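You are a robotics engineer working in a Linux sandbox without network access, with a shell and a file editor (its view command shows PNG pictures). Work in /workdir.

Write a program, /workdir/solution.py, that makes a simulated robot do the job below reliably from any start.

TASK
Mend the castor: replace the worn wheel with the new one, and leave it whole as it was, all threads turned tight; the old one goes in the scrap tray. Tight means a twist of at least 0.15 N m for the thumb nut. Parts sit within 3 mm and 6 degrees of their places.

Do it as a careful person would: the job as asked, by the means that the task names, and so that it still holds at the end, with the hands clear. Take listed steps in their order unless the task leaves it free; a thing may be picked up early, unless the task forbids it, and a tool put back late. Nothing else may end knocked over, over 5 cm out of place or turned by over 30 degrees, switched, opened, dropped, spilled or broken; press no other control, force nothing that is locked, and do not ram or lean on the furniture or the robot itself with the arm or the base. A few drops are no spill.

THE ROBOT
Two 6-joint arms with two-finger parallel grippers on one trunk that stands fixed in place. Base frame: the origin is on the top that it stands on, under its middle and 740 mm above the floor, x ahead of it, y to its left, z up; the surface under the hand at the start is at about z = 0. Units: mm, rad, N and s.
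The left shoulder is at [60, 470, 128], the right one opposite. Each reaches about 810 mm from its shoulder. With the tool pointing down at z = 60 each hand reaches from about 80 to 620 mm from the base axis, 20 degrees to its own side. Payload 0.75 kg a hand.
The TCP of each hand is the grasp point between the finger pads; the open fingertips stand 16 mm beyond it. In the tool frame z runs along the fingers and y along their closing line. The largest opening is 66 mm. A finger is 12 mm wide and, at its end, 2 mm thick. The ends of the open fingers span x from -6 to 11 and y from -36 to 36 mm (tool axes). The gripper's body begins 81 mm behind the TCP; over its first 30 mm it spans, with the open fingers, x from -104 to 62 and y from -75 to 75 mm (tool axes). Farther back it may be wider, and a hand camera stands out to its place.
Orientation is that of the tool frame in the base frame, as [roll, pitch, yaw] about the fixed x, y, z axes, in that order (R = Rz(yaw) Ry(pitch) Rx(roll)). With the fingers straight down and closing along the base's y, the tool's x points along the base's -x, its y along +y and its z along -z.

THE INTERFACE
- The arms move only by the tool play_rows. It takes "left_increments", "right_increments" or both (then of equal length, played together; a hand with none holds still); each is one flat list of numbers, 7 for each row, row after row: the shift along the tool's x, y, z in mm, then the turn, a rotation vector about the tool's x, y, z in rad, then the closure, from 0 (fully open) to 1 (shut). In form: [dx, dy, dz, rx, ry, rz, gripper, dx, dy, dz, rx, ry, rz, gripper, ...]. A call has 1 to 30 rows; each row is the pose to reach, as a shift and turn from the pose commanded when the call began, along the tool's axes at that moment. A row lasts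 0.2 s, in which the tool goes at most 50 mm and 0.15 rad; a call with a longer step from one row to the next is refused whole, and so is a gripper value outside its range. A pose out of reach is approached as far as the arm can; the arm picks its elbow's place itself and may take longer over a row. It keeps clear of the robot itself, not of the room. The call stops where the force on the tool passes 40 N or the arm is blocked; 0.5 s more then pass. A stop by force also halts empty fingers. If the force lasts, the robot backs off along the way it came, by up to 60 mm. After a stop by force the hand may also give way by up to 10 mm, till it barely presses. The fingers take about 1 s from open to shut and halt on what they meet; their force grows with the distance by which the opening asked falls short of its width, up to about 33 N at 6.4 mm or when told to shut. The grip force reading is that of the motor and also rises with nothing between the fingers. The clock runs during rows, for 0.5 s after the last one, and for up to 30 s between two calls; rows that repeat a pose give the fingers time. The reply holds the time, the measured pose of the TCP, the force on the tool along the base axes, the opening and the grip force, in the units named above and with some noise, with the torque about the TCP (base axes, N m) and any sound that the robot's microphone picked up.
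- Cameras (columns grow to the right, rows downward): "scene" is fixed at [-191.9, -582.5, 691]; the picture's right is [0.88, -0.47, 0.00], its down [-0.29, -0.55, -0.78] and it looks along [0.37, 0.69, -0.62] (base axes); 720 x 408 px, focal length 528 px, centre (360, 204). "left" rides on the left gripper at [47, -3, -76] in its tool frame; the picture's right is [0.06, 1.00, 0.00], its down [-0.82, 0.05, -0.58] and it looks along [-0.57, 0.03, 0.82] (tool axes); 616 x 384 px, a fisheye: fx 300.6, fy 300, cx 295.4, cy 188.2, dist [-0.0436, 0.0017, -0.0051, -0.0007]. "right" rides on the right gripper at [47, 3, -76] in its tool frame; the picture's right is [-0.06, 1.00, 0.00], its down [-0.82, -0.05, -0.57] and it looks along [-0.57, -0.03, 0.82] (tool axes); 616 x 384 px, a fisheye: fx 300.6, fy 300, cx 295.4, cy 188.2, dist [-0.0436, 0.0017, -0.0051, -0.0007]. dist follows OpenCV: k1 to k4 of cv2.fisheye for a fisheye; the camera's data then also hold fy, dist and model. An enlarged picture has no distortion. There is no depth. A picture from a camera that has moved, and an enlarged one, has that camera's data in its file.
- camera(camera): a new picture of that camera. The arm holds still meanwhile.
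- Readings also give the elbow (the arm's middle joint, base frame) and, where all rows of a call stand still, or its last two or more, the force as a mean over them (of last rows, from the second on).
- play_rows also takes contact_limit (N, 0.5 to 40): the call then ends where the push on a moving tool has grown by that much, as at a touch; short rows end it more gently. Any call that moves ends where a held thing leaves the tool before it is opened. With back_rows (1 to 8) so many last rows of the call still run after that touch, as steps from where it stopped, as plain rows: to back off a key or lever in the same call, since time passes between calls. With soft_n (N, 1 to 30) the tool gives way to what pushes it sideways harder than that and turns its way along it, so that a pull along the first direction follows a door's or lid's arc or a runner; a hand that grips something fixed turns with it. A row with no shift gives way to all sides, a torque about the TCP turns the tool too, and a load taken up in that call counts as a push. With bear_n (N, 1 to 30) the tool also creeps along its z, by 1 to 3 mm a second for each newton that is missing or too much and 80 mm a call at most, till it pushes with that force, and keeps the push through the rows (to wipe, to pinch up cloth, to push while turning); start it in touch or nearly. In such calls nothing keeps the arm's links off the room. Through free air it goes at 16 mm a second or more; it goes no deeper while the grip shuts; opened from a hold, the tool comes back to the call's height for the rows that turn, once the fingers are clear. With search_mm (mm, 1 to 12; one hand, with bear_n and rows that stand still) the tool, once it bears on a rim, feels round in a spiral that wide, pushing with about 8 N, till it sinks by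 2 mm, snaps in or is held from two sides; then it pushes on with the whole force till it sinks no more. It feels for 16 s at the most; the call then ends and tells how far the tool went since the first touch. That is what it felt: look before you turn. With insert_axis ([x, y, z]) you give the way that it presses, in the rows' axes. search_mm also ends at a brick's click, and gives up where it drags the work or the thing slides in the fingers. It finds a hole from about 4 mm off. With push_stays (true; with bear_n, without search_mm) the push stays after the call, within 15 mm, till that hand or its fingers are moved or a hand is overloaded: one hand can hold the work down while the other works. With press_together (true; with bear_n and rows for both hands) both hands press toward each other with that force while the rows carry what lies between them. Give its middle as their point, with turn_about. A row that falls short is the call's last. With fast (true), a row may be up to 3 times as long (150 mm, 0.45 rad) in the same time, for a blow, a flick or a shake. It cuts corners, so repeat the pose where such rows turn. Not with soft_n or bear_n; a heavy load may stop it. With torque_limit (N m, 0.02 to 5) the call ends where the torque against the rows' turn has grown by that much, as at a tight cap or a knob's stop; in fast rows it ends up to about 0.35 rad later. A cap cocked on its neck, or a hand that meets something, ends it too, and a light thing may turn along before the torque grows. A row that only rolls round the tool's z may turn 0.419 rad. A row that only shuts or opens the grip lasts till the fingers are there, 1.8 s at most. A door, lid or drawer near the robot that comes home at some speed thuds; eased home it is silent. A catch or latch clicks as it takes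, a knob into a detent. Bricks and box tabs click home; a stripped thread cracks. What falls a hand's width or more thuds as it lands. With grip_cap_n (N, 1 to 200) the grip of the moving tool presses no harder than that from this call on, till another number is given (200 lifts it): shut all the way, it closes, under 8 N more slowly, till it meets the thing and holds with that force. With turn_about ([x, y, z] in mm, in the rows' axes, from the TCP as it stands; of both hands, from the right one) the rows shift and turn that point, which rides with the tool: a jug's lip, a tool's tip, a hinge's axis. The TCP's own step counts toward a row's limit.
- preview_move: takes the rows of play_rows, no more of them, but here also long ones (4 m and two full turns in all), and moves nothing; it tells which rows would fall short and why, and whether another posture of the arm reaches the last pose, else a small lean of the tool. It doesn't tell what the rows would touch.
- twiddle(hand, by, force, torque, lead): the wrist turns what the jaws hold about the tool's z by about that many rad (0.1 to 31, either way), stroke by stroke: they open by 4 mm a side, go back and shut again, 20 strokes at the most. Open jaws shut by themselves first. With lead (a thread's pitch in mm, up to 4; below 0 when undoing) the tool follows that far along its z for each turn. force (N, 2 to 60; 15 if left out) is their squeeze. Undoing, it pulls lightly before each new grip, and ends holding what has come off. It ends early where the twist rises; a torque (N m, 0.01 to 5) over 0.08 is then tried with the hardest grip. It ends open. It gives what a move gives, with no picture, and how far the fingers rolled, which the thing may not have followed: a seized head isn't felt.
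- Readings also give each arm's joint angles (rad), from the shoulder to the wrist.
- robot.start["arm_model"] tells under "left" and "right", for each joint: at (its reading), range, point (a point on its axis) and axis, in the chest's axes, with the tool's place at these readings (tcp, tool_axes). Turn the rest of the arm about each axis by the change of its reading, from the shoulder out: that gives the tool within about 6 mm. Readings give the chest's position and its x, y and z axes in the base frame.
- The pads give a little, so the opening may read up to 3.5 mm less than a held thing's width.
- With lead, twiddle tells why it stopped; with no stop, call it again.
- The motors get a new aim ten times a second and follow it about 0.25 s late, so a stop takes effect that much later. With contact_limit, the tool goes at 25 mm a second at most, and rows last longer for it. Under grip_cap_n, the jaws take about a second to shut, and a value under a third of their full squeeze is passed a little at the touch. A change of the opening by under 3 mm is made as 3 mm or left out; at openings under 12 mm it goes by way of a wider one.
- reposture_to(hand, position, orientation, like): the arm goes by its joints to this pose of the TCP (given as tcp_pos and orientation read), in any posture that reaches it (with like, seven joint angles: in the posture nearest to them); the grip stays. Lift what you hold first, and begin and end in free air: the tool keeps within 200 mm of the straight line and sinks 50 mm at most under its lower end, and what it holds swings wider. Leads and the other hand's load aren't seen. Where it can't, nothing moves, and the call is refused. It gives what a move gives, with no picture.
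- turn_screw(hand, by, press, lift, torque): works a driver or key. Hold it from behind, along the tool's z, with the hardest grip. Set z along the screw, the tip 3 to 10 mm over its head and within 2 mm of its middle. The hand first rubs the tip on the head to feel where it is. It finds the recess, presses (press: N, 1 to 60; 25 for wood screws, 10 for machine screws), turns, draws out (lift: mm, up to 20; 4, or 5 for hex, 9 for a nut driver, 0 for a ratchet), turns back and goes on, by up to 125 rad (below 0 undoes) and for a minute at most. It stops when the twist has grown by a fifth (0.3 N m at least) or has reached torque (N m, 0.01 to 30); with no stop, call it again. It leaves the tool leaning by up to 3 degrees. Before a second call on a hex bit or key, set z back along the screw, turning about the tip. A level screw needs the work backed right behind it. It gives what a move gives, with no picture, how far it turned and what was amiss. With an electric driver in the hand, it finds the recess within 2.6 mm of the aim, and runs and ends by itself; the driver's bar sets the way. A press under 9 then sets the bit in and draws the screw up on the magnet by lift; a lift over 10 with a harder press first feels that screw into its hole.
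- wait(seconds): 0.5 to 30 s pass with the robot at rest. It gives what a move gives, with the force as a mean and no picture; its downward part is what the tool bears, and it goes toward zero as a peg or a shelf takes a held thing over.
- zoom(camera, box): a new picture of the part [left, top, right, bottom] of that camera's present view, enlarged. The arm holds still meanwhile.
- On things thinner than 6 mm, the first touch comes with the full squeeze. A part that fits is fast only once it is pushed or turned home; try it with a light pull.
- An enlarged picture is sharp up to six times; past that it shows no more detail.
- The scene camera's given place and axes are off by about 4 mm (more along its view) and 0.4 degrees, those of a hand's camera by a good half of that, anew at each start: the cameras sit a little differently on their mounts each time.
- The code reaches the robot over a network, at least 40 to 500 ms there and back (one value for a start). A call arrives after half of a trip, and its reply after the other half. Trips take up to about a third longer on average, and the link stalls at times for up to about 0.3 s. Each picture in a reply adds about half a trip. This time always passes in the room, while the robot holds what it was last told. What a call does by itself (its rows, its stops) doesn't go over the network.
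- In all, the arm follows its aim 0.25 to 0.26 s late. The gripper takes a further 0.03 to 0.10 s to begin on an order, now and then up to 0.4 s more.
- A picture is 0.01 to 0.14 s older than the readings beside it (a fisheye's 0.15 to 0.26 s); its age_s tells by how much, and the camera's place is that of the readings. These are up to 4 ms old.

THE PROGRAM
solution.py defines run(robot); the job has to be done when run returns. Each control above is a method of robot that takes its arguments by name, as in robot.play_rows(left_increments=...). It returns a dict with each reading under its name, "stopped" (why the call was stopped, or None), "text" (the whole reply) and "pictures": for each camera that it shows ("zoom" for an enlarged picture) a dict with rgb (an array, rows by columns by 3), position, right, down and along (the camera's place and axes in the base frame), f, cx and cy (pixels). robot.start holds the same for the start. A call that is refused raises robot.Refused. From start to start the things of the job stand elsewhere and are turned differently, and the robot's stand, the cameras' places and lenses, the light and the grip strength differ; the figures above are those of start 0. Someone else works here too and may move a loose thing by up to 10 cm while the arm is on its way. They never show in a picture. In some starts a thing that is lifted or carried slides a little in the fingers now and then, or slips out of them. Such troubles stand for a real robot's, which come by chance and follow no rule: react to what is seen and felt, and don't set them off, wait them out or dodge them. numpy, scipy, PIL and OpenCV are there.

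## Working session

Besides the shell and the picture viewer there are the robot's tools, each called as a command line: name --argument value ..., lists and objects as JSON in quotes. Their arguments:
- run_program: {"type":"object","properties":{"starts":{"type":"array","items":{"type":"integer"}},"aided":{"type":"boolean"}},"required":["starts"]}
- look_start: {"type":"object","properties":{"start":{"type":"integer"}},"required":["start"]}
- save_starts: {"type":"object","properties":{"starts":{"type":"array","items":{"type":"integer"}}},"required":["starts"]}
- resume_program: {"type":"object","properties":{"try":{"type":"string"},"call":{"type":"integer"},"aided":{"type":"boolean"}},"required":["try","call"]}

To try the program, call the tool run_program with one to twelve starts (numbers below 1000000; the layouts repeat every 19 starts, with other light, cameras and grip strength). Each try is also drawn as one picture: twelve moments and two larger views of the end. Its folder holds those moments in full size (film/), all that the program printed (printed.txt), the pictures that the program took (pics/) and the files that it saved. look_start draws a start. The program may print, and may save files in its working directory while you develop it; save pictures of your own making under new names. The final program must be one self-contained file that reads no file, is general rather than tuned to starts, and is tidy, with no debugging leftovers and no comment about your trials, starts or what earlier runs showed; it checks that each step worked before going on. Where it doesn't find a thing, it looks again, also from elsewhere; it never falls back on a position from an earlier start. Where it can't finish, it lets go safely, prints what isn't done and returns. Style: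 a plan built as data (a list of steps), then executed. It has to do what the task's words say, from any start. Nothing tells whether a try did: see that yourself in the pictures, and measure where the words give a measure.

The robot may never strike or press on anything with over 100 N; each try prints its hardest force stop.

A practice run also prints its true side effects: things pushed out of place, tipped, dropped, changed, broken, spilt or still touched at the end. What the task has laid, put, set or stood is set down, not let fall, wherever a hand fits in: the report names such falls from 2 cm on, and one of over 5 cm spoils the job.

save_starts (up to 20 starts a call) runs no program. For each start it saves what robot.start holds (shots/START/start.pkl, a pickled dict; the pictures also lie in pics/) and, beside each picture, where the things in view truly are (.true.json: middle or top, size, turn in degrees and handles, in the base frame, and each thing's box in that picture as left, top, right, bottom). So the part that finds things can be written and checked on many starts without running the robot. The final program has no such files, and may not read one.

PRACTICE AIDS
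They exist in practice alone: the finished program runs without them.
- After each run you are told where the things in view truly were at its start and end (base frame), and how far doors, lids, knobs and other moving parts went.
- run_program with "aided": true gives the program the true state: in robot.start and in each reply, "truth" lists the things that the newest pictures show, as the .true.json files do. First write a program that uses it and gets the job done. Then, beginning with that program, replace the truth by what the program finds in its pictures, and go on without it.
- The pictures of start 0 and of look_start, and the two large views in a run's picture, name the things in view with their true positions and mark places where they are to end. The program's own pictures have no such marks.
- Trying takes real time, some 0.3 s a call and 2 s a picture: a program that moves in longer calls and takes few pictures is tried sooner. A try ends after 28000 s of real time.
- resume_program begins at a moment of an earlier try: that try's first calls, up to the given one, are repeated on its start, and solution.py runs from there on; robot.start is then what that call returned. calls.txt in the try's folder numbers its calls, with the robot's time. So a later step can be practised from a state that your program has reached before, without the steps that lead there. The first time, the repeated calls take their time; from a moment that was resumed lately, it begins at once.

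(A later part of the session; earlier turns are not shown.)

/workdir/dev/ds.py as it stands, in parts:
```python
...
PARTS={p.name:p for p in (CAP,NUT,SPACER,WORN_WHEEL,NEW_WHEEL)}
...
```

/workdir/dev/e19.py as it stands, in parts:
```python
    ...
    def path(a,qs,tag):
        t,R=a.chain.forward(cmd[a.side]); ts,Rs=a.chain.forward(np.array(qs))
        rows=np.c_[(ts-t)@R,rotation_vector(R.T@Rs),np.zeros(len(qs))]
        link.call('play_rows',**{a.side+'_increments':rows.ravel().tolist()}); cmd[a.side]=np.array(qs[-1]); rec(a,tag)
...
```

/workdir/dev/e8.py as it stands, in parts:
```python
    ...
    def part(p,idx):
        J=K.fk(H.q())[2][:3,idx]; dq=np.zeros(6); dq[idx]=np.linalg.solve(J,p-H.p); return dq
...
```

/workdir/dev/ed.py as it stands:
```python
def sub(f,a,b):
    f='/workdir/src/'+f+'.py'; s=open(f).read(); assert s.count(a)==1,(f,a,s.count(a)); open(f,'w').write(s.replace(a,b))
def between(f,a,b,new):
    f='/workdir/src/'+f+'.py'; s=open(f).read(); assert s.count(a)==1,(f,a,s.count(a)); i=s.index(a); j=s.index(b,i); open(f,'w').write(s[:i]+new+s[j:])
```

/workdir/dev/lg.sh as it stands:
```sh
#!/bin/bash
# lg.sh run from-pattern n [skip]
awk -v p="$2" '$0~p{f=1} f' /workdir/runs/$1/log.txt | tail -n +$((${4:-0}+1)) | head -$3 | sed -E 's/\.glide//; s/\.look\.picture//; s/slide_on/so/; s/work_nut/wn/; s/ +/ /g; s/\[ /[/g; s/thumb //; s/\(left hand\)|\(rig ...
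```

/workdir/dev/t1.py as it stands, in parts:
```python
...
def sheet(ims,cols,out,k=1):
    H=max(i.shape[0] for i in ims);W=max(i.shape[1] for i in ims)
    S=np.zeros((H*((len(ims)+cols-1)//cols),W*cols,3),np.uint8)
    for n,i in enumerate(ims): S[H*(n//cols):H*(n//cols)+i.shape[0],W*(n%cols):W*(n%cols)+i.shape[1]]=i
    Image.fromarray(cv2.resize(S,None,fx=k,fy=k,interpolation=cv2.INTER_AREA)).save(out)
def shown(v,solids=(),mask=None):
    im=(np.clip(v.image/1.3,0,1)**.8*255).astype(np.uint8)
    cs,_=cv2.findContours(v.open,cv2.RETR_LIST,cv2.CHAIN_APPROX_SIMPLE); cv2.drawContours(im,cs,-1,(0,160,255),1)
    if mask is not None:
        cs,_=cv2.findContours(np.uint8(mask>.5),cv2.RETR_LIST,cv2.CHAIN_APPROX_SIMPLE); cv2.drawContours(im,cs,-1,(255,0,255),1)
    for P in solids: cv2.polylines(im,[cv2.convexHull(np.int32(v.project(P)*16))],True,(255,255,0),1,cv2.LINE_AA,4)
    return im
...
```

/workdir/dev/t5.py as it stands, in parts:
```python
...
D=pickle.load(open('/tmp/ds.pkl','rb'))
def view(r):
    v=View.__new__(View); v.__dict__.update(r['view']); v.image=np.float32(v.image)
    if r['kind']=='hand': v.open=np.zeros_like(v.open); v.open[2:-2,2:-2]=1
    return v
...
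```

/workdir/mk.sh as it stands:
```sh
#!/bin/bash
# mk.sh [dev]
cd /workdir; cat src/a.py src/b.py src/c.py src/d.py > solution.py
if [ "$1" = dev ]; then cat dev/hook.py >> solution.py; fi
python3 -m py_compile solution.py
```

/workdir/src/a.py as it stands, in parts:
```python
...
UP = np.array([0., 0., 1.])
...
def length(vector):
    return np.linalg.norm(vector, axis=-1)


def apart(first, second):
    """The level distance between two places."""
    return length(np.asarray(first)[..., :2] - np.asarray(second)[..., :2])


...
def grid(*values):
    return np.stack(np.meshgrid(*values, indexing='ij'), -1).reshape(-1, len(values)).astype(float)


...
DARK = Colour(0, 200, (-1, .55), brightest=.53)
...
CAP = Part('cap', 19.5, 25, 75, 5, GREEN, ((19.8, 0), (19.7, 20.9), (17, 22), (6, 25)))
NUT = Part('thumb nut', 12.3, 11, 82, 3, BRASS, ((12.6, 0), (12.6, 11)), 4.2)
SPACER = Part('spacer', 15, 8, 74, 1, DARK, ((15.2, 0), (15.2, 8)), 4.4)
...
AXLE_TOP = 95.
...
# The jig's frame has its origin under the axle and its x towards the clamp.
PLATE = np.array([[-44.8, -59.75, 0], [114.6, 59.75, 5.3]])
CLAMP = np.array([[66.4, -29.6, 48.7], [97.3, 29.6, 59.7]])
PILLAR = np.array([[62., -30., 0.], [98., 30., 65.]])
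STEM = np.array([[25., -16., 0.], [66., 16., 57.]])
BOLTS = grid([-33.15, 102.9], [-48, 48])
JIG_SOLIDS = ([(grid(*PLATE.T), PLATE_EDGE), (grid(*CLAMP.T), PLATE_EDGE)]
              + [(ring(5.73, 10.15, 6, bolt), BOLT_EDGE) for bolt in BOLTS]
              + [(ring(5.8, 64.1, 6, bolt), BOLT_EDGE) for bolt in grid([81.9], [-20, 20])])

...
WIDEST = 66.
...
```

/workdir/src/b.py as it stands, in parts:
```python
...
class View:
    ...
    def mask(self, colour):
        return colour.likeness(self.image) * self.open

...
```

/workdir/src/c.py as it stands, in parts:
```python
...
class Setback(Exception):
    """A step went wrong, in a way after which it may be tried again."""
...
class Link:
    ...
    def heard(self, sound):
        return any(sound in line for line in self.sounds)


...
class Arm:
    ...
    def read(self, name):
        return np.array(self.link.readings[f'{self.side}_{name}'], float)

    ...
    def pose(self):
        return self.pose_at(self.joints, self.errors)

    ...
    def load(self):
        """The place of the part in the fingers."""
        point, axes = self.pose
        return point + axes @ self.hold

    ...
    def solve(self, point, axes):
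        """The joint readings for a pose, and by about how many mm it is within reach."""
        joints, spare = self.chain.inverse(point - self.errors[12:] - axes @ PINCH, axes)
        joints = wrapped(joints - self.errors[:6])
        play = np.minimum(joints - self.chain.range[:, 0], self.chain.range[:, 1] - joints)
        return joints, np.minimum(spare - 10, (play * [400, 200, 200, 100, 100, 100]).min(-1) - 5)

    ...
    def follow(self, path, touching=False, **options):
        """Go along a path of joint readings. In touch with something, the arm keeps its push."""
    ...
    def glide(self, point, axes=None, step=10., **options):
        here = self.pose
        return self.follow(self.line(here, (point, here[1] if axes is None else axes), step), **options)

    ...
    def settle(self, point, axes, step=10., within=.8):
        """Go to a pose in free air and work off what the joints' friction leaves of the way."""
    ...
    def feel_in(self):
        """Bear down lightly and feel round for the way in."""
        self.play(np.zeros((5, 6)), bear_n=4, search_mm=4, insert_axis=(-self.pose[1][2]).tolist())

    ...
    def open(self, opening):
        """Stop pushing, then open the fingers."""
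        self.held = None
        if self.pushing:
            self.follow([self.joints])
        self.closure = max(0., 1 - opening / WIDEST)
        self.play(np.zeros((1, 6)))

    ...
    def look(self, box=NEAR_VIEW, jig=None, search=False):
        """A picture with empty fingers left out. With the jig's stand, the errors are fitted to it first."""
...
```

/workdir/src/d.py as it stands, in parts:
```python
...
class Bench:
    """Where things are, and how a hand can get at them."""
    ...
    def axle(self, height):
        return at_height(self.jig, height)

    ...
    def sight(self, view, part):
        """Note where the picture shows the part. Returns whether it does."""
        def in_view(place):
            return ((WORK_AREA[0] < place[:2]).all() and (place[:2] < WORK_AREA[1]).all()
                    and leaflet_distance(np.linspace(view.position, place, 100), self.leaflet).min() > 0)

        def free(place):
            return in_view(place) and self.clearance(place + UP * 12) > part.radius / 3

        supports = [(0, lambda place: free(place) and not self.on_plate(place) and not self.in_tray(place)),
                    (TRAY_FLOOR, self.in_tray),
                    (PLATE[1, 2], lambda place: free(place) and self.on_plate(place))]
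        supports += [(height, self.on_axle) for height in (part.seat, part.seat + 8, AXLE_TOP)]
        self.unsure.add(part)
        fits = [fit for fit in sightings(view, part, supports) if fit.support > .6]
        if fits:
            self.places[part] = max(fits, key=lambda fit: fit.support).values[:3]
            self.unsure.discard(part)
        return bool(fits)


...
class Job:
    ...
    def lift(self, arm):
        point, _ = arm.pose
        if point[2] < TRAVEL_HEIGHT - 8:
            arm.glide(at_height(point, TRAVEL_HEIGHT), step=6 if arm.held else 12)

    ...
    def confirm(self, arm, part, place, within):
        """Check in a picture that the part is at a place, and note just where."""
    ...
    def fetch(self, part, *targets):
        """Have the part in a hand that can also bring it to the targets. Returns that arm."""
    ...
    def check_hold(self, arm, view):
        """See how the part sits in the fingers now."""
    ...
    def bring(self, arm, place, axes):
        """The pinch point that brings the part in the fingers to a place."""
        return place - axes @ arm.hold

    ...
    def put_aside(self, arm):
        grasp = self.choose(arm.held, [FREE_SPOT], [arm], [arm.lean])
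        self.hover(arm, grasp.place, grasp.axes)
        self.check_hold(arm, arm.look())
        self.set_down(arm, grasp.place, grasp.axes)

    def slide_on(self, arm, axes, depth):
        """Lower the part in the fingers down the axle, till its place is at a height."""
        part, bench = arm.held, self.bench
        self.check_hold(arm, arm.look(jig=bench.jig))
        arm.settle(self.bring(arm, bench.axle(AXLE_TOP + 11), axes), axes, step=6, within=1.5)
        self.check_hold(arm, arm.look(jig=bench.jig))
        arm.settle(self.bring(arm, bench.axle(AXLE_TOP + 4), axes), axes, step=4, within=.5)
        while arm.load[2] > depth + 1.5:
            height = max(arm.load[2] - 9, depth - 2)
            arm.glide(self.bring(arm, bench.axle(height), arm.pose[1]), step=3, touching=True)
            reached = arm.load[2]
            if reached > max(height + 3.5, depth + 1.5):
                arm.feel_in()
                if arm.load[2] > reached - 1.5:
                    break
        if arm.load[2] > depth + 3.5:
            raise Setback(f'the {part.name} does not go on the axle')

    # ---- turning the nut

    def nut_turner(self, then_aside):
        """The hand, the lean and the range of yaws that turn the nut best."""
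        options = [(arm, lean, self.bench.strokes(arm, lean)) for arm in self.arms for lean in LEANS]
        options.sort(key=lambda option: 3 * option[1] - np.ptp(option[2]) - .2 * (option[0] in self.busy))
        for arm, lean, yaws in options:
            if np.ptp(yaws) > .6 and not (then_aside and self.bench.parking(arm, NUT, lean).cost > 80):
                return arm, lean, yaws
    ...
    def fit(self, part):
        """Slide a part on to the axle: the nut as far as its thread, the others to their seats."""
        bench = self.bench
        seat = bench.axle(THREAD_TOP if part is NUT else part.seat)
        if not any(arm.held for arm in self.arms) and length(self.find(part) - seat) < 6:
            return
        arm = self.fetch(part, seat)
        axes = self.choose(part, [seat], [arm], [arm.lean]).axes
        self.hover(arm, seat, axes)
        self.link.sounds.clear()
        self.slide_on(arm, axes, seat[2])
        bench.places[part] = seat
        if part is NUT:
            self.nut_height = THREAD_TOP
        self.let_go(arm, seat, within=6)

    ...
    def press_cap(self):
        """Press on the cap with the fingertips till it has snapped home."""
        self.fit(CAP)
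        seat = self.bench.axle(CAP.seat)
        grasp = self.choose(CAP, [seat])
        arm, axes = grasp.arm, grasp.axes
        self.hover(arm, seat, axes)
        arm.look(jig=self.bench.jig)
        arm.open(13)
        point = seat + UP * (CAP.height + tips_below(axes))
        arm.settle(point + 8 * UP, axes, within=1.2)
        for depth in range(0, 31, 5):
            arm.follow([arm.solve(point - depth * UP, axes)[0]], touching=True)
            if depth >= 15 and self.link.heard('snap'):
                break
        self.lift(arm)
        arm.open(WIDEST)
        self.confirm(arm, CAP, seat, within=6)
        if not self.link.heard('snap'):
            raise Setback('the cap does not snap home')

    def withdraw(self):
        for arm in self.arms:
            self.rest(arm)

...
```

```bash
cd /workdir/dev && cat > t8.py <<'EOF'
from t5 import *
import re
from collections import defaultdict
def bench_of(run):
    l=[l for l in open(f'/workdir/runs/{run}/log.txt') if l.startswith('jig')][0]
    v=[np.array(x.split(),float) for x in re.findall(r'\[([^\]]*)\]',l)]
    B=Bench(); B.jig,B.tray,B.leaflet=v[:3]; return B
F=defaultdict(list); T=defaultdict(list); ims=[]
_s=sightings; got=[]
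def sightings2(v,p,s):
    r=_s(v,p,s); got[:]=r; return r
import t1; t1.sightings=sightings2
for r in D[::2]:
    B=bench_of(r['run']); part=PARTS[r['name']]; v=view(r)
    if r['kind']=='hand': continue
    B.sight(v,part)
    good=[f.support for f in got if apart(f.values,r['true'])<9]; bad=[f for f in got if apart(f.values,r['true'])>=9]
    T[part.name,r['kind']].append(max(good,default=0))
    for f in bad:
        F[part.name].append(f.support)
        if f.support>.5: print(r['run'],r['n'],part.name,f.values[:3]-B.axle(0),round(f.support,2))
for k,x in T.items(): print(k,len(x),np.percentile(x,[0,10,25,50]))
for k,x in F.items(): print(k,len(x),np.percentile(x,[50,90,100]))
EOF
python3 t8.py 2>&1 | tail -40; cd .. && python3 dev/t1.py | sed -E 's/.*\| tray/tray/' | cut -c1-200 | head -19
```

```text
022_start1 308 spacer [163.78  17.8   -0.02] 0.64
022_start1 319 spacer [-29.04 128.04   0.02] 0.54
022_start1 331 spacer [-30.11 126.22   0.01] 0.59
022_start1 343 spacer [-32.17 134.02  -0.04] 0.54
022_start1 355 spacer [-27.44 122.01  -0.17] 0.62
022_start1 370 spacer [-31.37 128.23   0.04] 0.54
022_start1 374 spacer [-30.62 130.29  -0.04] 0.56
022_start1 380 spacer [-32.69 128.39   0.11] 0.54
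022_start1 404 spacer [120.31   0.72  -0.09] 0.54
022_start1 404 spacer [-29.84 123.08  -0.18] 0.73
022_start1 409 spacer [117.52  11.77  -0.01] 0.53
022_start1 419 spacer [-31.11 128.02   0.08] 0.52
022_start1 423 spacer [-31.4  129.52  -0.05] 0.54
022_start1 429 spacer [111.71   9.35  -0.05] 0.56
022_start1 441 spacer [-32.41 133.57  -0.02] 0.53
022_start1 449 spacer [116.98   5.18  -0.21] 0.54
022_start1 453 spacer [-27.57 122.08  -0.28] 0.69
025_start5 253 spacer [ 15.   166.18  -0.15] 0.55
('new wheel', 'bench') 23 [1. 1. 1. 1.]
('cap', 'axle') 23 [0.91 1.   1.   1.  ]
('cap', 'bench') 23 [0.85 0.86 0.87 0.95]
('thumb nut', 'axle') 38 [0.64 0.85 0.89 0.96]
('thumb nut', 'bench') 23 [0.84 0.91 0.94 0.97]
('spacer', 'bench') 53 [0. 0. 0. 0.]
('worn wheel', 'bench') 8 [0.92 0.98 1.   1.  ]
('spacer', 'axle') 9 [0.   0.75 0.94 0.97]
('new wheel', 'axle') 5 [0.95 0.95 0.96 0.97]
thumb nut 5 [0.36 0.46 0.47]
spacer 97 [0.37 0.54 0.73]
worn wheel 1 [0.08 0.08 0.08]
tray [3.87 3.55 0.  ] 1.00 [-2.03 -1.52  0.  ] 0.76 | leaf [3.22 2.4  0.02] 0.72 | wheel [(array([-2., -1.]), np.float64(1.0))] 1.1s
tray [3.84 1.96 0.  ] 1.00 [2.14 3.1  0.01] 1.00 | leaf [-1.07  0.75 -0.01] 0.65 | wheel [(array([-3., -2.]), np.float64(1.0))] 1.1s
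tray [ 2.68 -6.04 -0.01] 1.00 [ 0.45 -2.    0.01] 1.00 | leaf [ 5.03  0.42 -0.01] 0.68 | wheel [(array([-2.,  2.]), np.float64(1.0))] 1.1s
tray [0.7  0.14 0.  ] 1.00 [-0.6   0.18  0.  ] 1.00 | leaf [-232.72 -102.19   -0.71] 0.40 | wheel [(array([-1., -1.]), np.float64(1.0))] 1.2s
tray [ 4.24 -3.77 -0.  ] 1.00 [-0.01 -0.06 -0.  ] 1.00 | leaf [1.76 0.46 0.01] 0.91 | wheel [(array([  279., -1130.]), np.float64(0.45)), (array([  248., -1144.]), np.float64(0.56)), (array([  39., -9
tray [ 0.18 -0.75  0.  ] 1.00 [-2.96  1.3   0.  ] 1.00 | leaf [-1.52 -3.47  0.01] 0.87 | wheel [(array([-0., -2.]), np.float64(1.0))] 1.2s
tray [3.2  0.16 0.  ] 1.00 [0.9  0.07 0.  ] 1.00 | leaf [ 0.83  2.63 -0.02] 0.78 | wheel [(array([-1., -1.]), np.float64(1.0))] 1.2s
tray [13.22  1.72 -0.  ] 0.68 [0.14 0.18 0.  ] 0.66 | leaf [ 0.5  -0.02  0.  ] 0.81 | wheel [(array([   33., -1080.]), np.float64(0.38)), (array([-2.,  0.]), np.float64(1.0))] 1.1s
tray [2.36 1.65 0.02] 1.00 [-0.35 -3.16 -0.  ] 1.00 | leaf [1.92 1.38 0.01] 0.93 | wheel [(array([-0.,  1.]), np.float64(1.0))] 1.2s
tray [ 1.97 -2.77 -0.01] 1.00 [-3.08  0.84 -0.  ] 0.81 | leaf [ 2.46 -3.91  0.01] 0.66 | wheel [(array([ 0., -0.]), np.float64(1.0))] 1.2s
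tray [2.44 6.73 0.02] 1.00 [-2.56 -3.13 -0.  ] 0.68 | leaf [-347.61  -87.43   -0.5 ] 0.55 | wheel [(array([-1.,  2.]), np.float64(1.0))] 1.3s
tray [4.9  2.55 0.02] 1.00 [-1.6  -2.61  0.01] 0.73 | leaf [-296.22 -161.86   -0.46] 0.55 | wheel [(array([-1.,  1.]), np.float64(1.0))] 1.2s
tray [20.07 10.43  0.  ] 0.86 [-1.89 -1.28  0.01] 0.72 | leaf [12.47 12.16  0.  ] 0.91 | wheel [(array([-2., -1.]), np.float64(0.69))] 1.3s
tray [ 1.75 -1.76 -0.  ] 1.00 [-0.98 -0.4  -0.  ] 1.00 | leaf [ 1.59 -0.59 -0.01] 0.61 | wheel [(array([-1.,  1.]), np.float64(1.0))] 1.2s
tray [12.81 -0.69 -0.01] 0.97 [-1.65 -3.92 -0.02] 0.76 | leaf [10.21  2.22  0.01] 0.54 | wheel [(array([-0., -1.]), np.float64(0.5))] 1.1s
tray [ 1.49 -3.03 -0.  ] 1.00 [-0.1  -2.23 -0.  ] 1.00 | leaf [ 2.56  0.18 -0.02] 0.71 | wheel [(array([1., 1.]), np.float64(1.0))] 1.1s
tray [ 2.66 -1.21 -0.  ] 1.00 [0.03 3.08 0.  ] 1.00 | leaf [-2.61 -0.5   0.  ] 0.65 | wheel [(array([-1., -2.]), np.float64(1.0))] 1.1s
tray [ 3.94 -3.09 -0.  ] 1.00 [2.64 0.67 0.01] 1.00 | leaf [ 1.42 -0.21 -0.02] 0.81 | wheel [(array([-2., -0.]), np.float64(1.0))] 1.2s
tray [ 1.95 -4.92 -0.  ] 1.00 [-0.58 -0.81 -0.  ] 1.00 | leaf [ 2.82 -0.72 -0.  ] 0.91 | wheel [(array([-0.,  1.]), np.float64(1.0))] 1.2s
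```

```bash
cd /workdir/dev && cat >> t8.py <<'EOF'
from collections import Counter
c=Counter()
for r in D:
    if r['name']!='spacer' or r['kind']=='hand': continue
    B=bench_of(r['run']); v=view(r); B.sight(v,SPACER)
    g=max([f.support for f in got if apart(f.values,r['true'])<9],default=0)
    if g<.72 and r['run']!='022_start1': print(r['run'],r['n'],r['kind'],r['true']-B.axle(0),round(g,2),round(length(v.position-r['true'])))
    c[r['run']=='022_start1',g>=.72]+=1
print(c)
EOF
python3 t8.py 2>&1 | sed -n '/^worn wheel 1/,$p'
```

```text
worn wheel 1 [0.08 0.08 0.08]
025_start5 253 bench [219.98 115.98   0.  ] 0 239
026_start4 210 axle [ 0.    0.03 74.  ] 0 152
Counter({(True, False): 59, (False, np.True_): 53, (True, np.True_): 3, (False, False): 2})
```

```bash
cd /workdir/dev && cat > t9.py <<'EOF'
from t5 import *
ims=[]
for r in D:
    if r['name']=='spacer' and (r['run'],r['n']) in (('025_start5',253),('026_start4',210),('022_start1',308),('022_start1',404)):
        v=view(r); im=shown(v,[SPACER.outline+r['true']],v.mask(DARK)); ims.append(im)
sheet(ims,2,'../v/s.png',.8)
EOF
python3 t9.py; cd ..; dev/lg.sh 025_start5 "^251 " 8
```

```text
251 zoom fetch.confirm
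 fit spacer from [152.9 124.5 0.4] to [152.9 124.5 0.4] tilt 0.0 sup 0.00 []
 fit spacer from [190.7 177.6 0. ] to [195. 171.4 -0.1] tilt 0.0 sup 0.10 []
!!!!! the spacer is not in view
252 540s l lift n12 [149.9 125.7 134. ] y0.89 t25.6 F[0 -1 -4] T0.02 w45.9
253 zoom find.near_and_far
 fit spacer from [10.3 164.5 0. ] to [10.9 167.6 0. ] tilt -0.0 sup 0.39 [((220), (116), 0, 0)]
254 camera find.near_and_far.lookouts.scene
```

View /workdir/v/s.png

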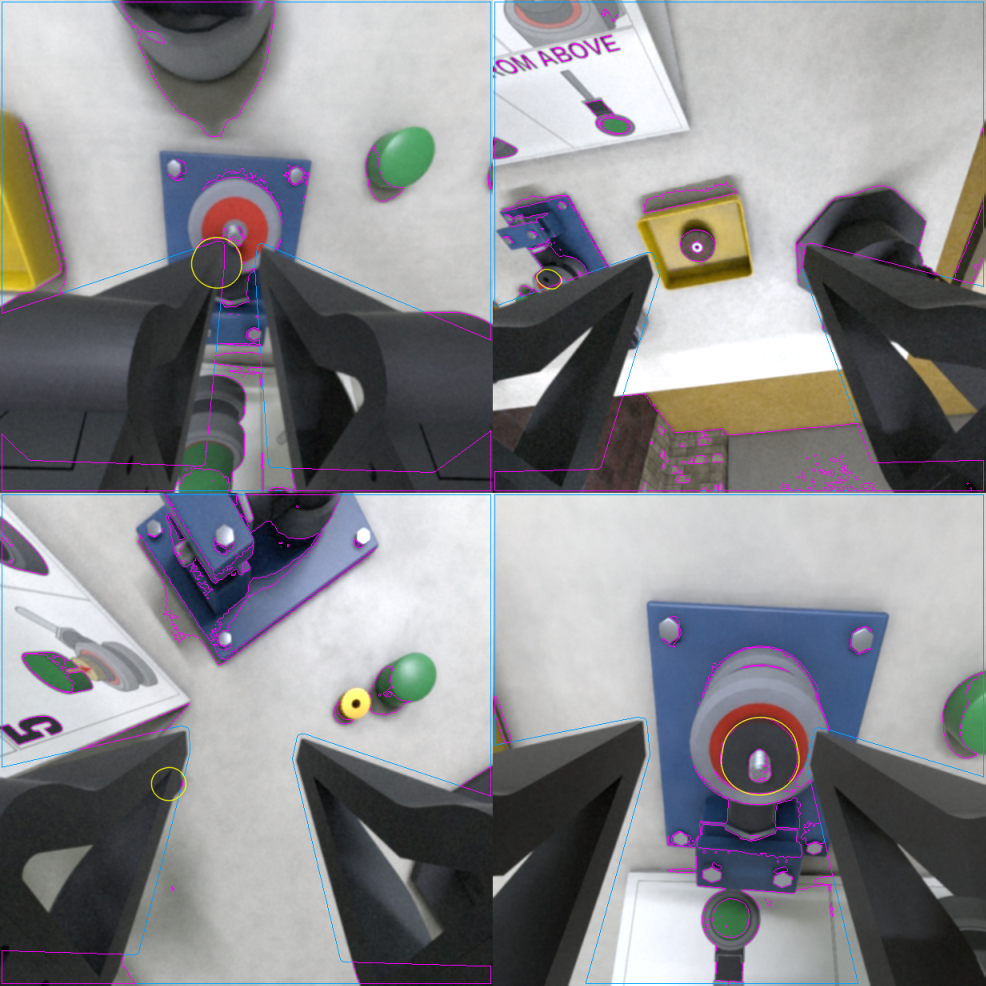

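```bash
cd /workdir && for r in 026_start1 026_start4 026_start10 026_start7; do echo $r; awk '/put the cap on/{f=1} f' runs/$r/log.txt | grep -E " (slide_on.glide|slide_on.feel_in|let_go|n2 )|fit cap from \[ ?0\. +0\. +75" | grep -v "settle" | sed -E 's/ +/ /g; s/\[ /[/g; s/slide_on/so/; s/\.glide//' | cut -c1-150; done
```

```text
026_start1
380 894s l so n7 [-0.4 0.4 100.5] y-0.00 t17.0 F[0 -1 3] T0.01 w38.1 load[0.1 0.3 91.4] true[0 0 93 t0 y-81]
381 896s l so n7 [-0.6 0.1 93.2] y0.00 t17.1 F[0 -1 2] T-0.00 w38.1 load[-0.2 0. 84.1] true[-1 0 85 t0 y-81]
382 898s l so n7 [-0.4 0.1 85.4] y0.00 t17.1 F[1 -1 3] T0.00 w38.1 load[0. 0. 76.4] true[0 0 78 t0 y-80]
383 899s l let_go.open n2 [-0.5 0.2 85.2] y0.00 t17.1 F[0 0 2] T-0.00 w38.1
384 900s l let_go.open n1 [-0.7 0.2 85. ] y0.00 t17.2 F[1 -1 2] T-0.01 w55.2
385 903s l let_go.lift n8 [-1.2 2. 134.9] y0.01 t17.4 F[1 0 -4] T0.03 w55.2
386 zoom let_go.confirm.look.picture
 fit cap from [0. 0. 75.] to [0.4 0.3 74.1] tilt -0.0 sup 1.00 [((0), (0), 76, 0)]
391 910s l n2 [0.9 -0.8 106.8] y-0.00 t8.7 F[0 -2 3] T0.03 w12.9
392 912s l n2 [1.9 -1.3 104.3] y0.00 t8.7 F[1 -3 10] T-0.01 w12.9
393 913s l n2 [1.7 -1. 103.8] y0.00 t8.7 F[1 -1 16] T0.01 w12.9 |heard: snap
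394 914s l n2 [1.7 -1.2 103.4] y0.00 t8.6 F[0 3 22] T0.02 w13.5
 fit cap from [0. 0. 75.] to [0.9 0.1 72.9] tilt -0.0 sup 0.98 [((0), (0), 75, 0)]
026_start4
343 654s l so n7 [1.1 0.5 99.8] y-0.00 t0.1 F[2 -4 2] T-0.00 w38.8 load[0.4 0.4 88.8] true[-1 0 90 t0 y-90]
344 656s l so n7 [1.1 0.5 91. ] y0.00 t0.2 F[1 -3 3] T0.03 w38.8 load[0.4 0.3 80. ] true[-1 0 81 t0 y-90]
345 658s l so n6 [1.4 0. 85.5] y-0.00 t0.5 F[1 -1 7] T-0.01 w38.8 load[0.7 -0.2 74.5] true[0 0 76 t1 y-90]
346 659s l let_go.open n2 [1.6 -0.4 85.3] y-0.00 t0.7 F[2 -6 9] T0.01 w38.8
347 660s l let_go.open n1 [1.6 0.1 81.1] y-0.00 t0.6 F[2 -4 2] T0.02 w54.9
348 662s l let_go.lift n8 [1.4 1.4 137.1] y-0.00 t0.7 F[-1 1 -4] T0.03 w54.9
349 zoom let_go.confirm.look.picture
 fit cap from [0. 0. 75.] to [1.1 -0.4 74.2] tilt -0.0 sup 0.97 [((0), (0), 76, 0)]
354 670s l n2 [0.5 0.1 107.9] y-0.00 t0.5 F[4 -9 0] T0.01 w12.6
355 671s l n2 [0.4 -0.7 104.5] y-0.00 t0.6 F[2 -4 9] T0.03 w12.9
356 672s l n2 [0.4 -0.4 103.3] y-0.00 t0.6 F[3 -3 14] T-0.04 w13.3 |heard: snap
357 673s l n2 [0.4 -0.5 103.4] y-0.00 t1.1 F[0 0 18] T-0.05 w13.3
 fit cap from [0. 0. 75.] to [1. -0.1 73.2] tilt 0.0 sup 0.96 [((0), (0), 75, 0)]
026_start10
307 536s l so n7 [-0.2 -1.8 103.1] y0.00 t1.1 F[4 -10 2] T-0.05 w38.9 load[0.4 -1.9 94.5] true[-1 -2 95 t1 y-90]
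308 538s l so n7 [-0.2 -2.5 95.2] y-0.00 t1.6 F[3 -9 0] T0.01 w38.9 load[0.3 -2.7 86.6] true[-1 -3 86 t2 y-90]
309 540s l so n7 [0.2 -2.7 90.6] y0.00 t2.4 F[4 -11 4] T0.01 w38.9 load[0.8 -3. 82. ] true[-1 -3 82 t2 y-90]
310 550s l so.feel_in n5 [-0.4 0.8 82.9] y0.01 t3.5 F[0 2 -4] T-0.00 w38.9 load[0.3 0.4 74.3] true[-1 1 74 t3 y-90] STOP 5 (left hand): it sank and be
311 551s l let_go.open n2 [-0.2 0.8 82.9] y0.01 t3.5 F[0 1 -4] T0.02 w38.9
312 553s l let_go.open n1 [-0.2 1.5 83. ] y0.01 t3.3 F[-2 4 -2] T-0.00 w54.8
313 555s l let_go.lift n8 [-0.2 1.5 131.5] y0.01 t2.8 F[0 0 -4] T0.01 w54.8
314 zoom let_go.confirm.look.picture
 fit cap from [0. 0. 75.] to [0.9 0. 73.2] tilt 0.0 sup 0.97 [((0), (0), 75, 0)]
320 562s l n2 [-0.5 -0.2 104.7] y0.00 t0.2 F[2 -2 2] T-0.01 w12.6
321 563s l n2 [-0.5 -0.2 103.6] y0.00 t0.2 F[2 -2 11] T-0.02 w12.6
322 564s l n2 [-0.4 -0.5 103.6] y0.00 t0.4 F[1 -2 15] T0.02 w13.2
323 565s l n2 [-0.4 -0.7 103.6] y0.00 t0.9 F[0 1 18] T0.01 w13.7
 fit cap from [0. 0. 75.] to [1. 0.1 73.1] tilt 0.0 sup 0.97 [((0), (0), 75, 0)]
026_start7
377 850s l so n7 [-1.6 -0. 98.6] y0.00 t8.7 F[0 1 1] T-0.04 w38.9 load[-1. 0.3 89.4] true[-2 0 91 t1 y-90]
378 853s l so n7 [-1. -0.1 90.9] y0.00 t8.9 F[0 -1 2] T0.01 w38.9 load[-0.4 0.3 81.7] true[-2 0 83 t1 y-90]
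379 854s l so n6 [-0.9 -0.9 87.6] y0.01 t9.0 F[1 -3 4] T-0.01 w38.9 load[-0.3 -0.5 78.3] true[-2 -1 79 t4 y-89]
380 860s l so.feel_in n5 [0.2 -0.2 82.4] y0.01 t9.0 F[1 -1 2] T-0.00 w38.9 load[0.8 0.1 73.1] true[-1 0 74 t3 y-89] STOP 5 (left hand): it sank and be
381 861s l let_go.open n2 [0.3 -0.2 82.4] y0.01 t9.0 F[0 -1 2] T-0.01 w38.9
382 862s l let_go.open n1 [0.4 -0.5 82.3] y0.01 t9.0 F[0 -3 1] T-0.03 w54.8
383 864s l let_go.lift n8 [0.3 1.4 132.5] y0.01 t9.1 F[0 -2 -3] T0.01 w54.8
384 zoom let_go.confirm.look.picture
 fit cap from [0. 0. 75.] to [1. 0.2 72.5] tilt -0.0 sup 1.00 [((0), (0), 75, 0)]
389 871s l n2 [0.2 -0. 105.7] y-0.00 t8.7 F[0 -1 2] T-0.00 w13.5
390 872s l n2 [0.4 0.4 104. ] y-0.00 t8.7 F[2 -2 12] T-0.00 w13.5
391 874s l n2 [0.5 0.2 103.9] y-0.00 t8.6 F[0 4 16] T-0.00 w13.9
392 875s l n2 [0.5 0. 103.8] y0.00 t8.7 F[0 6 23] T0.05 w14.2
 fit cap from [0. 0. 75.] to [1.1 0. 72.5] tilt -0.0 sup 0.99 [((0), (0), 75, 0)]
```

```bash
cd /workdir && cat > /tmp/e2.py <<'EOF'
import sys; sys.path.insert(0,'/workdir/dev')
from ed import *
sub('a',"[[-44.8, -59.75, 0], [114.6, 59.75, 5.3]]","[[-44.6, -59.75, 0], [114.8, 59.75, 5.3]]")
sub('a',"[[66.4, -29.6, 48.7], [97.3, 29.6, 59.7]]","[[66.6, -29.6, 48.7], [97.5, 29.6, 59.7]]")
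sub('a',"grid([-33.15, 102.9], [-48, 48])","grid([-32.9, 103.1], [-48, 48])")
sub('a',"grid([81.9], [-20, 20])","grid([82.1], [-20, 20])")
between('d',"    def slide_on(self","    # ---- turning the nut",'''    def centre(self, arm, axes, height, within=.5):
        """See how the part sits in the fingers and bring it in line with the axle, at a height."""
        self.check_hold(arm, arm.look(jig=self.bench.jig))
        arm.settle(self.bring(arm, self.bench.axle(height), axes), axes, step=5, within=within)

    def lower(self, arm, depth):
        """Lower the part in the fingers to a height, and feel for the way where it catches."""
        while arm.load[2] > depth + 1.5:
            height = max(arm.load[2] - 9, depth - 2)
            arm.glide(self.bring(arm, self.bench.axle(height), arm.pose[1]), step=3, touching=True)
            reached = arm.load[2]
            if reached > max(height + 3.5, depth + 1.5):
                arm.feel_in()
                if arm.load[2] > reached - 1.5:
                    return

    def slide_on(self, arm, axes, depth):
        """Bring the part in the fingers down the axle to a height. Returns whether it got there.

        The axle guides the other parts, but the cap has play and is kept in the middle by sight.
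        """
        is_cap = arm.held is CAP
        self.centre(arm, axes, AXLE_TOP + 11, within=1.5)
        self.centre(arm, axes, NUT.seat + 4 if is_cap else AXLE_TOP + 4)
        for within in (1.3, 1.6, 2.):
            if is_cap:
                self.centre(arm, axes, CAP.seat + 5)
            self.lower(arm, depth)
            self.check_hold(arm, arm.look(jig=self.bench.jig))
            if arm.load[2] < depth + 3 and apart(arm.load, self.bench.jig) < (within if is_cap else 3):
                return True
            self.centre(arm, axes, arm.load[2] + 4)
        return False

''')
sub('d',"""        self.slide_on(arm, axes, seat[2])
""","""        if not self.slide_on(arm, axes, seat[2]):
            self.lift(arm)
            self.put_aside(arm)
            raise Setback(f'the {part.name} does not go on the axle')
""")
between('d',"        for depth in range(0, 31, 5):","    def withdraw",'''        for depth in range(0, 26, 5):
            arm.follow([arm.solve(point - depth * UP, axes)[0]], touching=True)
            if depth >= 15 and self.link.heard('snap') or arm.read('wrist_force')[2] > 25:
                break
        self.lift(arm)
        arm.open(WIDEST)
        self.confirm(arm, CAP, seat, within=6)
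        if not self.link.heard('snap'):
            self.fetch(CAP, seat)
            raise Setback('the cap does not snap home')

''')
sub('d',"if fit.support > .6]","if fit.support > .72]")
EOF
python3 /tmp/e2.py && ./mk.sh dev && echo ok
```

```text
ok
```

run_program --starts '[3,6,9,11,12,13,14,15]' --aided true

```text
start 3: the program ran to its end; ended at 632 s after 340 calls; force stops 0; side effects: none; picture: runs/027_start3/film.png
truly, at the start (base frame, mm): new wheel middle [212.0, 132.0, 11.0], turned -49.0 degrees; hub cap middle [240.0, -20.0, 87.0], turned -90.0 degrees; worn wheel middle [240.0, -20.0, 63.0], turned -90.0 degrees; scrap tray top [240.0, -260.0, 4.0], turned -90.0 degrees; leaflet middle [497.0, 86.0, 133.0], turned -77.0 degrees; scrap tray middle [240.0, -260.0, 20.0], turned -90.0 degrees
truly, at the end (base frame, mm): new wheel middle [240.0, -20.0, 63.0], turned -50.0 degrees; hub cap middle [240.0, -20.0, 87.0], turned -89.0 degrees; worn wheel middle [240.0, -259.0, 15.0], turned -90.0 degrees; scrap tray top [240.0, -260.0, 4.0], turned -90.0 degrees; scrap tray middle [240.0, -260.0, 20.0], turned -90.0 degrees
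Done: find the things
Done: take off the cap
Done: undo the thumb nut
Done: lay the thumb nut aside
Done: take off the spacer
Done: put the worn wheel in the scrap tray
Done: fit the new wheel
Done: fit the spacer
Done: put the thumb nut on the axle
Done: turn the thumb nut tight
Done: put the cap on
Done: press the cap home
Done: take the hands clear
calls 340 robot time 631.9 real 287

start 6: the program ran to its end; ended at 1037 s after 446 calls; force stops 0; side effects: none; picture: runs/027_start6/film.png
truly, at the start (base frame, mm): new wheel middle [124.0, 211.0, 11.0], turned 132.0 degrees; hub cap middle [140.0, 30.0, 87.0], turned -90.0 degrees; worn wheel middle [140.0, 30.0, 63.0], turned -90.0 degrees; scrap tray top [140.0, -210.0, 4.0], turned -90.0 degrees; leaflet middle [444.0, 54.0, 133.0], turned -84.0 degrees; scrap tray middle [140.0, -210.0, 20.0], turned -90.0 degrees
truly, at the end (base frame, mm): new wheel middle [140.0, 30.0, 63.0], turned 131.0 degrees; hub cap middle [140.0, 30.0, 89.0], turned -92.0 degrees; worn wheel middle [142.0, -209.0, 15.0], turned -90.0 degrees; scrap tray top [140.0, -210.0, 4.0], turned -90.0 degrees; scrap tray middle [140.0, -210.0, 20.0], turned -90.0 degrees
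Done: find the things
Done: take off the cap
Done: undo the thumb nut
Done: lay the thumb nut aside
Done: take off the spacer
Done: put the worn wheel in the scrap tray
Setback (fit the new wheel): the new wheel is not in view
Done: fit the new wheel
Done: fit the spacer
Done: put the thumb nut on the axle
Done: turn the thumb nut tight
Done: put the cap on
Done: press the cap home
Done: take the hands clear
calls 446 robot time 1037.0 real 436

start 9: the program ran to its end; ended at 908 s after 427 calls; force stops 0; side effects: none; picture: runs/027_start9/film.png
truly, at the start (base frame, mm): new wheel middle [128.0, 192.0, 11.0], turned 171.0 degrees; hub cap middle [140.0, -20.0, 87.0], turned -90.0 degrees; worn wheel middle [140.0, -20.0, 63.0], turned -90.0 degrees; scrap tray top [140.0, -260.0, 4.0], turned -90.0 degrees; leaflet middle [388.0, -59.0, 133.0], turned -83.0 degrees; scrap tray middle [140.0, -260.0, 20.0], turned -90.0 degrees
truly, at the end (base frame, mm): new wheel middle [140.0, -19.0, 63.0], turned 172.0 degrees; hub cap middle [140.0, -20.0, 87.0], turned -99.0 degrees; worn wheel middle [141.0, -258.0, 15.0], turned -82.0 degrees; scrap tray top [140.0, -260.0, 4.0], turned -90.0 degrees; scrap tray middle [140.0, -260.0, 20.0], turned -90.0 degrees; leaflet middle [388.0, -59.0, 133.0], turned -83.0 degrees
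Done: find the things
Done: take off the cap
Done: undo the thumb nut
Done: lay the thumb nut aside
Done: take off the spacer
Done: put the worn wheel in the scrap tray
Done: fit the new wheel
Done: fit the spacer
Done: put the thumb nut on the axle
Done: turn the thumb nut tight
Done: put the cap on
Done: press the cap home
Done: take the hands clear
calls 427 robot time 908.2 real 381

start 11: the program ran to its end; ended at 593 s after 357 calls; force stops 0; side effects: none; picture: runs/027_start11/film.png
truly, at the start (base frame, mm): new wheel middle [193.0, 264.0, 11.0], turned 133.0 degrees; hub cap middle [190.0, -20.0, 87.0], turned -90.0 degrees; worn wheel middle [190.0, -20.0, 63.0], turned -90.0 degrees; scrap tray top [190.0, -260.0, 4.0], turned -90.0 degrees; leaflet middle [459.0, 33.0, 133.0], turned -94.0 degrees; scrap tray middle [190.0, -260.0, 20.0], turned -90.0 degrees
truly, at the end (base frame, mm): new wheel middle [190.0, -20.0, 63.0], turned 134.0 degrees; hub cap middle [190.0, -20.0, 87.0], turned -105.0 degrees; worn wheel middle [188.0, -262.0, 15.0], turned -91.0 degrees; scrap tray top [190.0, -260.0, 4.0], turned -90.0 degrees; scrap tray middle [190.0, -260.0, 20.0], turned -90.0 degrees
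Done: find the things
Done: take off the cap
Done: undo the thumb nut
Done: lay the thumb nut aside
Done: take off the spacer
Done: put the worn wheel in the scrap tray
Done: fit the new wheel
Done: fit the spacer
Done: put the thumb nut on the axle
Done: turn the thumb nut tight
Done: put the cap on
Done: press the cap home
Done: take the hands clear
calls 357 robot time 592.9 real 267

start 12: the program ran to its end; ended at 654 s after 361 calls; force stops 0; side effects: none; picture: runs/027_start12/film.png
truly, at the start (base frame, mm): new wheel middle [325.0, 258.0, 11.0], turned 136.0 degrees; hub cap middle [290.0, 30.0, 87.0], turned -90.0 degrees; worn wheel middle [290.0, 30.0, 63.0], turned -90.0 degrees; scrap tray top [290.0, -210.0, 4.0], turned -90.0 degrees; leaflet middle [519.0, 115.0, 133.0], turned -86.0 degrees; scrap tray middle [290.0, -210.0, 20.0], turned -90.0 degrees
truly, at the end (base frame, mm): new wheel middle [290.0, 30.0, 63.0], turned 136.0 degrees; hub cap middle [290.0, 30.0, 87.0], turned -102.0 degrees; worn wheel middle [287.0, -213.0, 15.0], turned -56.0 degrees; scrap tray top [290.0, -210.0, 4.0], turned -90.0 degrees; scrap tray middle [290.0, -210.0, 20.0], turned -90.0 degrees; leaflet middle [519.0, 115.0, 133.0], turned -86.0 degrees
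Done: find the things
Done: take off the cap
Done: undo the thumb nut
Done: lay the thumb nut aside
Done: take off the spacer
Done: put the worn wheel in the scrap tray
Done: fit the new wheel
Done: fit the spacer
Done: put the thumb nut on the axle
Done: turn the thumb nut tight
Setback (put the cap on): the cap is not in view
Done: put the cap on
Done: press the cap home
Done: take the hands clear
calls 361 robot time 653.7 real 294

start 13: the program ran to its end; ended at 614 s after 337 calls; force stops 0; side effects: none; picture: runs/027_start13/film.png
truly, at the start (base frame, mm): new wheel middle [230.0, 228.0, 11.0], turned -11.0 degrees; hub cap middle [190.0, 80.0, 87.0], turned -90.0 degrees; worn wheel middle [190.0, 80.0, 63.0], turned -90.0 degrees; scrap tray top [190.0, -160.0, 4.0], turned -90.0 degrees; leaflet middle [435.0, 183.0, 133.0], turned -75.0 degrees; scrap tray middle [190.0, -160.0, 20.0], turned -90.0 degrees
truly, at the end (base frame, mm): new wheel middle [190.0, 80.0, 63.0], turned -11.0 degrees; hub cap middle [190.0, 80.0, 87.0], turned -149.0 degrees; worn wheel middle [186.0, -161.0, 15.0], turned -55.0 degrees; scrap tray top [190.0, -160.0, 4.0], turned -90.0 degrees; leaflet middle [435.0, 183.0, 133.0], turned -75.0 degrees; scrap tray middle [190.0, -160.0, 20.0], turned -90.0 degrees
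Done: find the things
Done: take off the cap
Done: undo the thumb nut
Done: lay the thumb nut aside
Done: take off the spacer
Done: put the worn wheel in the scrap tray
Done: fit the new wheel
Done: fit the spacer
Done: put the thumb nut on the axle
Done: turn the thumb nut tight
Done: put the cap on
Done: press the cap home
Done: take the hands clear
calls 337 robot time 613.6 real 274

start 14: the program ran to its end; ended at 55 s after 39 calls; force stops 0; side effects: none; picture: runs/027_start14/film.png
truly, at the start (base frame, mm): new wheel middle [278.0, -69.0, 11.0], turned -64.0 degrees; hub cap middle [240.0, 30.0, 87.0], turned -90.0 degrees; worn wheel middle [240.0, 30.0, 63.0], turned -90.0 degrees; scrap tray top [240.0, -210.0, 4.0], turned -90.0 degrees; scrap tray middle [240.0, -210.0, 20.0], turned -90.0 degrees; leaflet middle [527.0, -64.0, 133.0], turned -99.0 degrees
truly, at the end (base frame, mm): new wheel middle [278.0, -69.0, 11.0], turned -64.0 degrees; hub cap middle [240.0, 30.0, 87.0], turned -90.0 degrees; worn wheel middle [240.0, 30.0, 63.0], turned -90.0 degrees; scrap tray top [240.0, -210.0, 4.0], turned -90.0 degrees; scrap tray middle [240.0, -210.0, 20.0], turned -90.0 degrees
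Setback (find the things): the cap is not in view
Setback (find the things): the cap is not in view
Setback (find the things): the cap is not in view
Not done: find the things; take off the cap; undo the thumb nut; lay the thumb nut aside; take off the spacer; put the worn wheel in the scrap tray; fit the new wheel; fit the spacer; put the thumb nut on the axle; turn the thumb nut tight; put the cap on; press the cap home; take the hands clear
calls 39 robot time 54.8 real 33

start 15: the program ran to its end; ended at 645 s after 336 calls; force stops 0; side effects: none; picture: runs/027_start15/film.png
truly, at the start (base frame, mm): new wheel middle [364.0, 126.0, 11.0], turned 132.0 degrees; hub cap middle [240.0, -20.0, 87.0], turned -90.0 degrees; worn wheel middle [240.0, -20.0, 63.0], turned -90.0 degrees; scrap tray top [240.0, -260.0, 4.0], turned -90.0 degrees; scrap tray middle [240.0, -260.0, 20.0], turned -90.0 degrees; leaflet middle [551.0, -58.0, 133.0], turned -94.0 degrees
truly, at the end (base frame, mm): new wheel middle [241.0, -20.0, 63.0], turned 131.0 degrees; hub cap middle [240.0, -20.0, 87.0], turned -90.0 degrees; worn wheel middle [240.0, -260.0, 15.0], turned -90.0 degrees; scrap tray top [240.0, -260.0, 4.0], turned -90.0 degrees; scrap tray middle [240.0, -260.0, 20.0], turned -90.0 degrees
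Done: find the things
Done: take off the cap
Done: undo the thumb nut
Done: lay the thumb nut aside
Done: take off the spacer
Done: put the worn wheel in the scrap tray
Done: fit the new wheel
Done: fit the spacer
Done: put the thumb nut on the axle
Done: turn the thumb nut tight
Done: put the cap on
Done: press the cap home
Done: take the hands clear
calls 336 robot time 644.5 real 284
```

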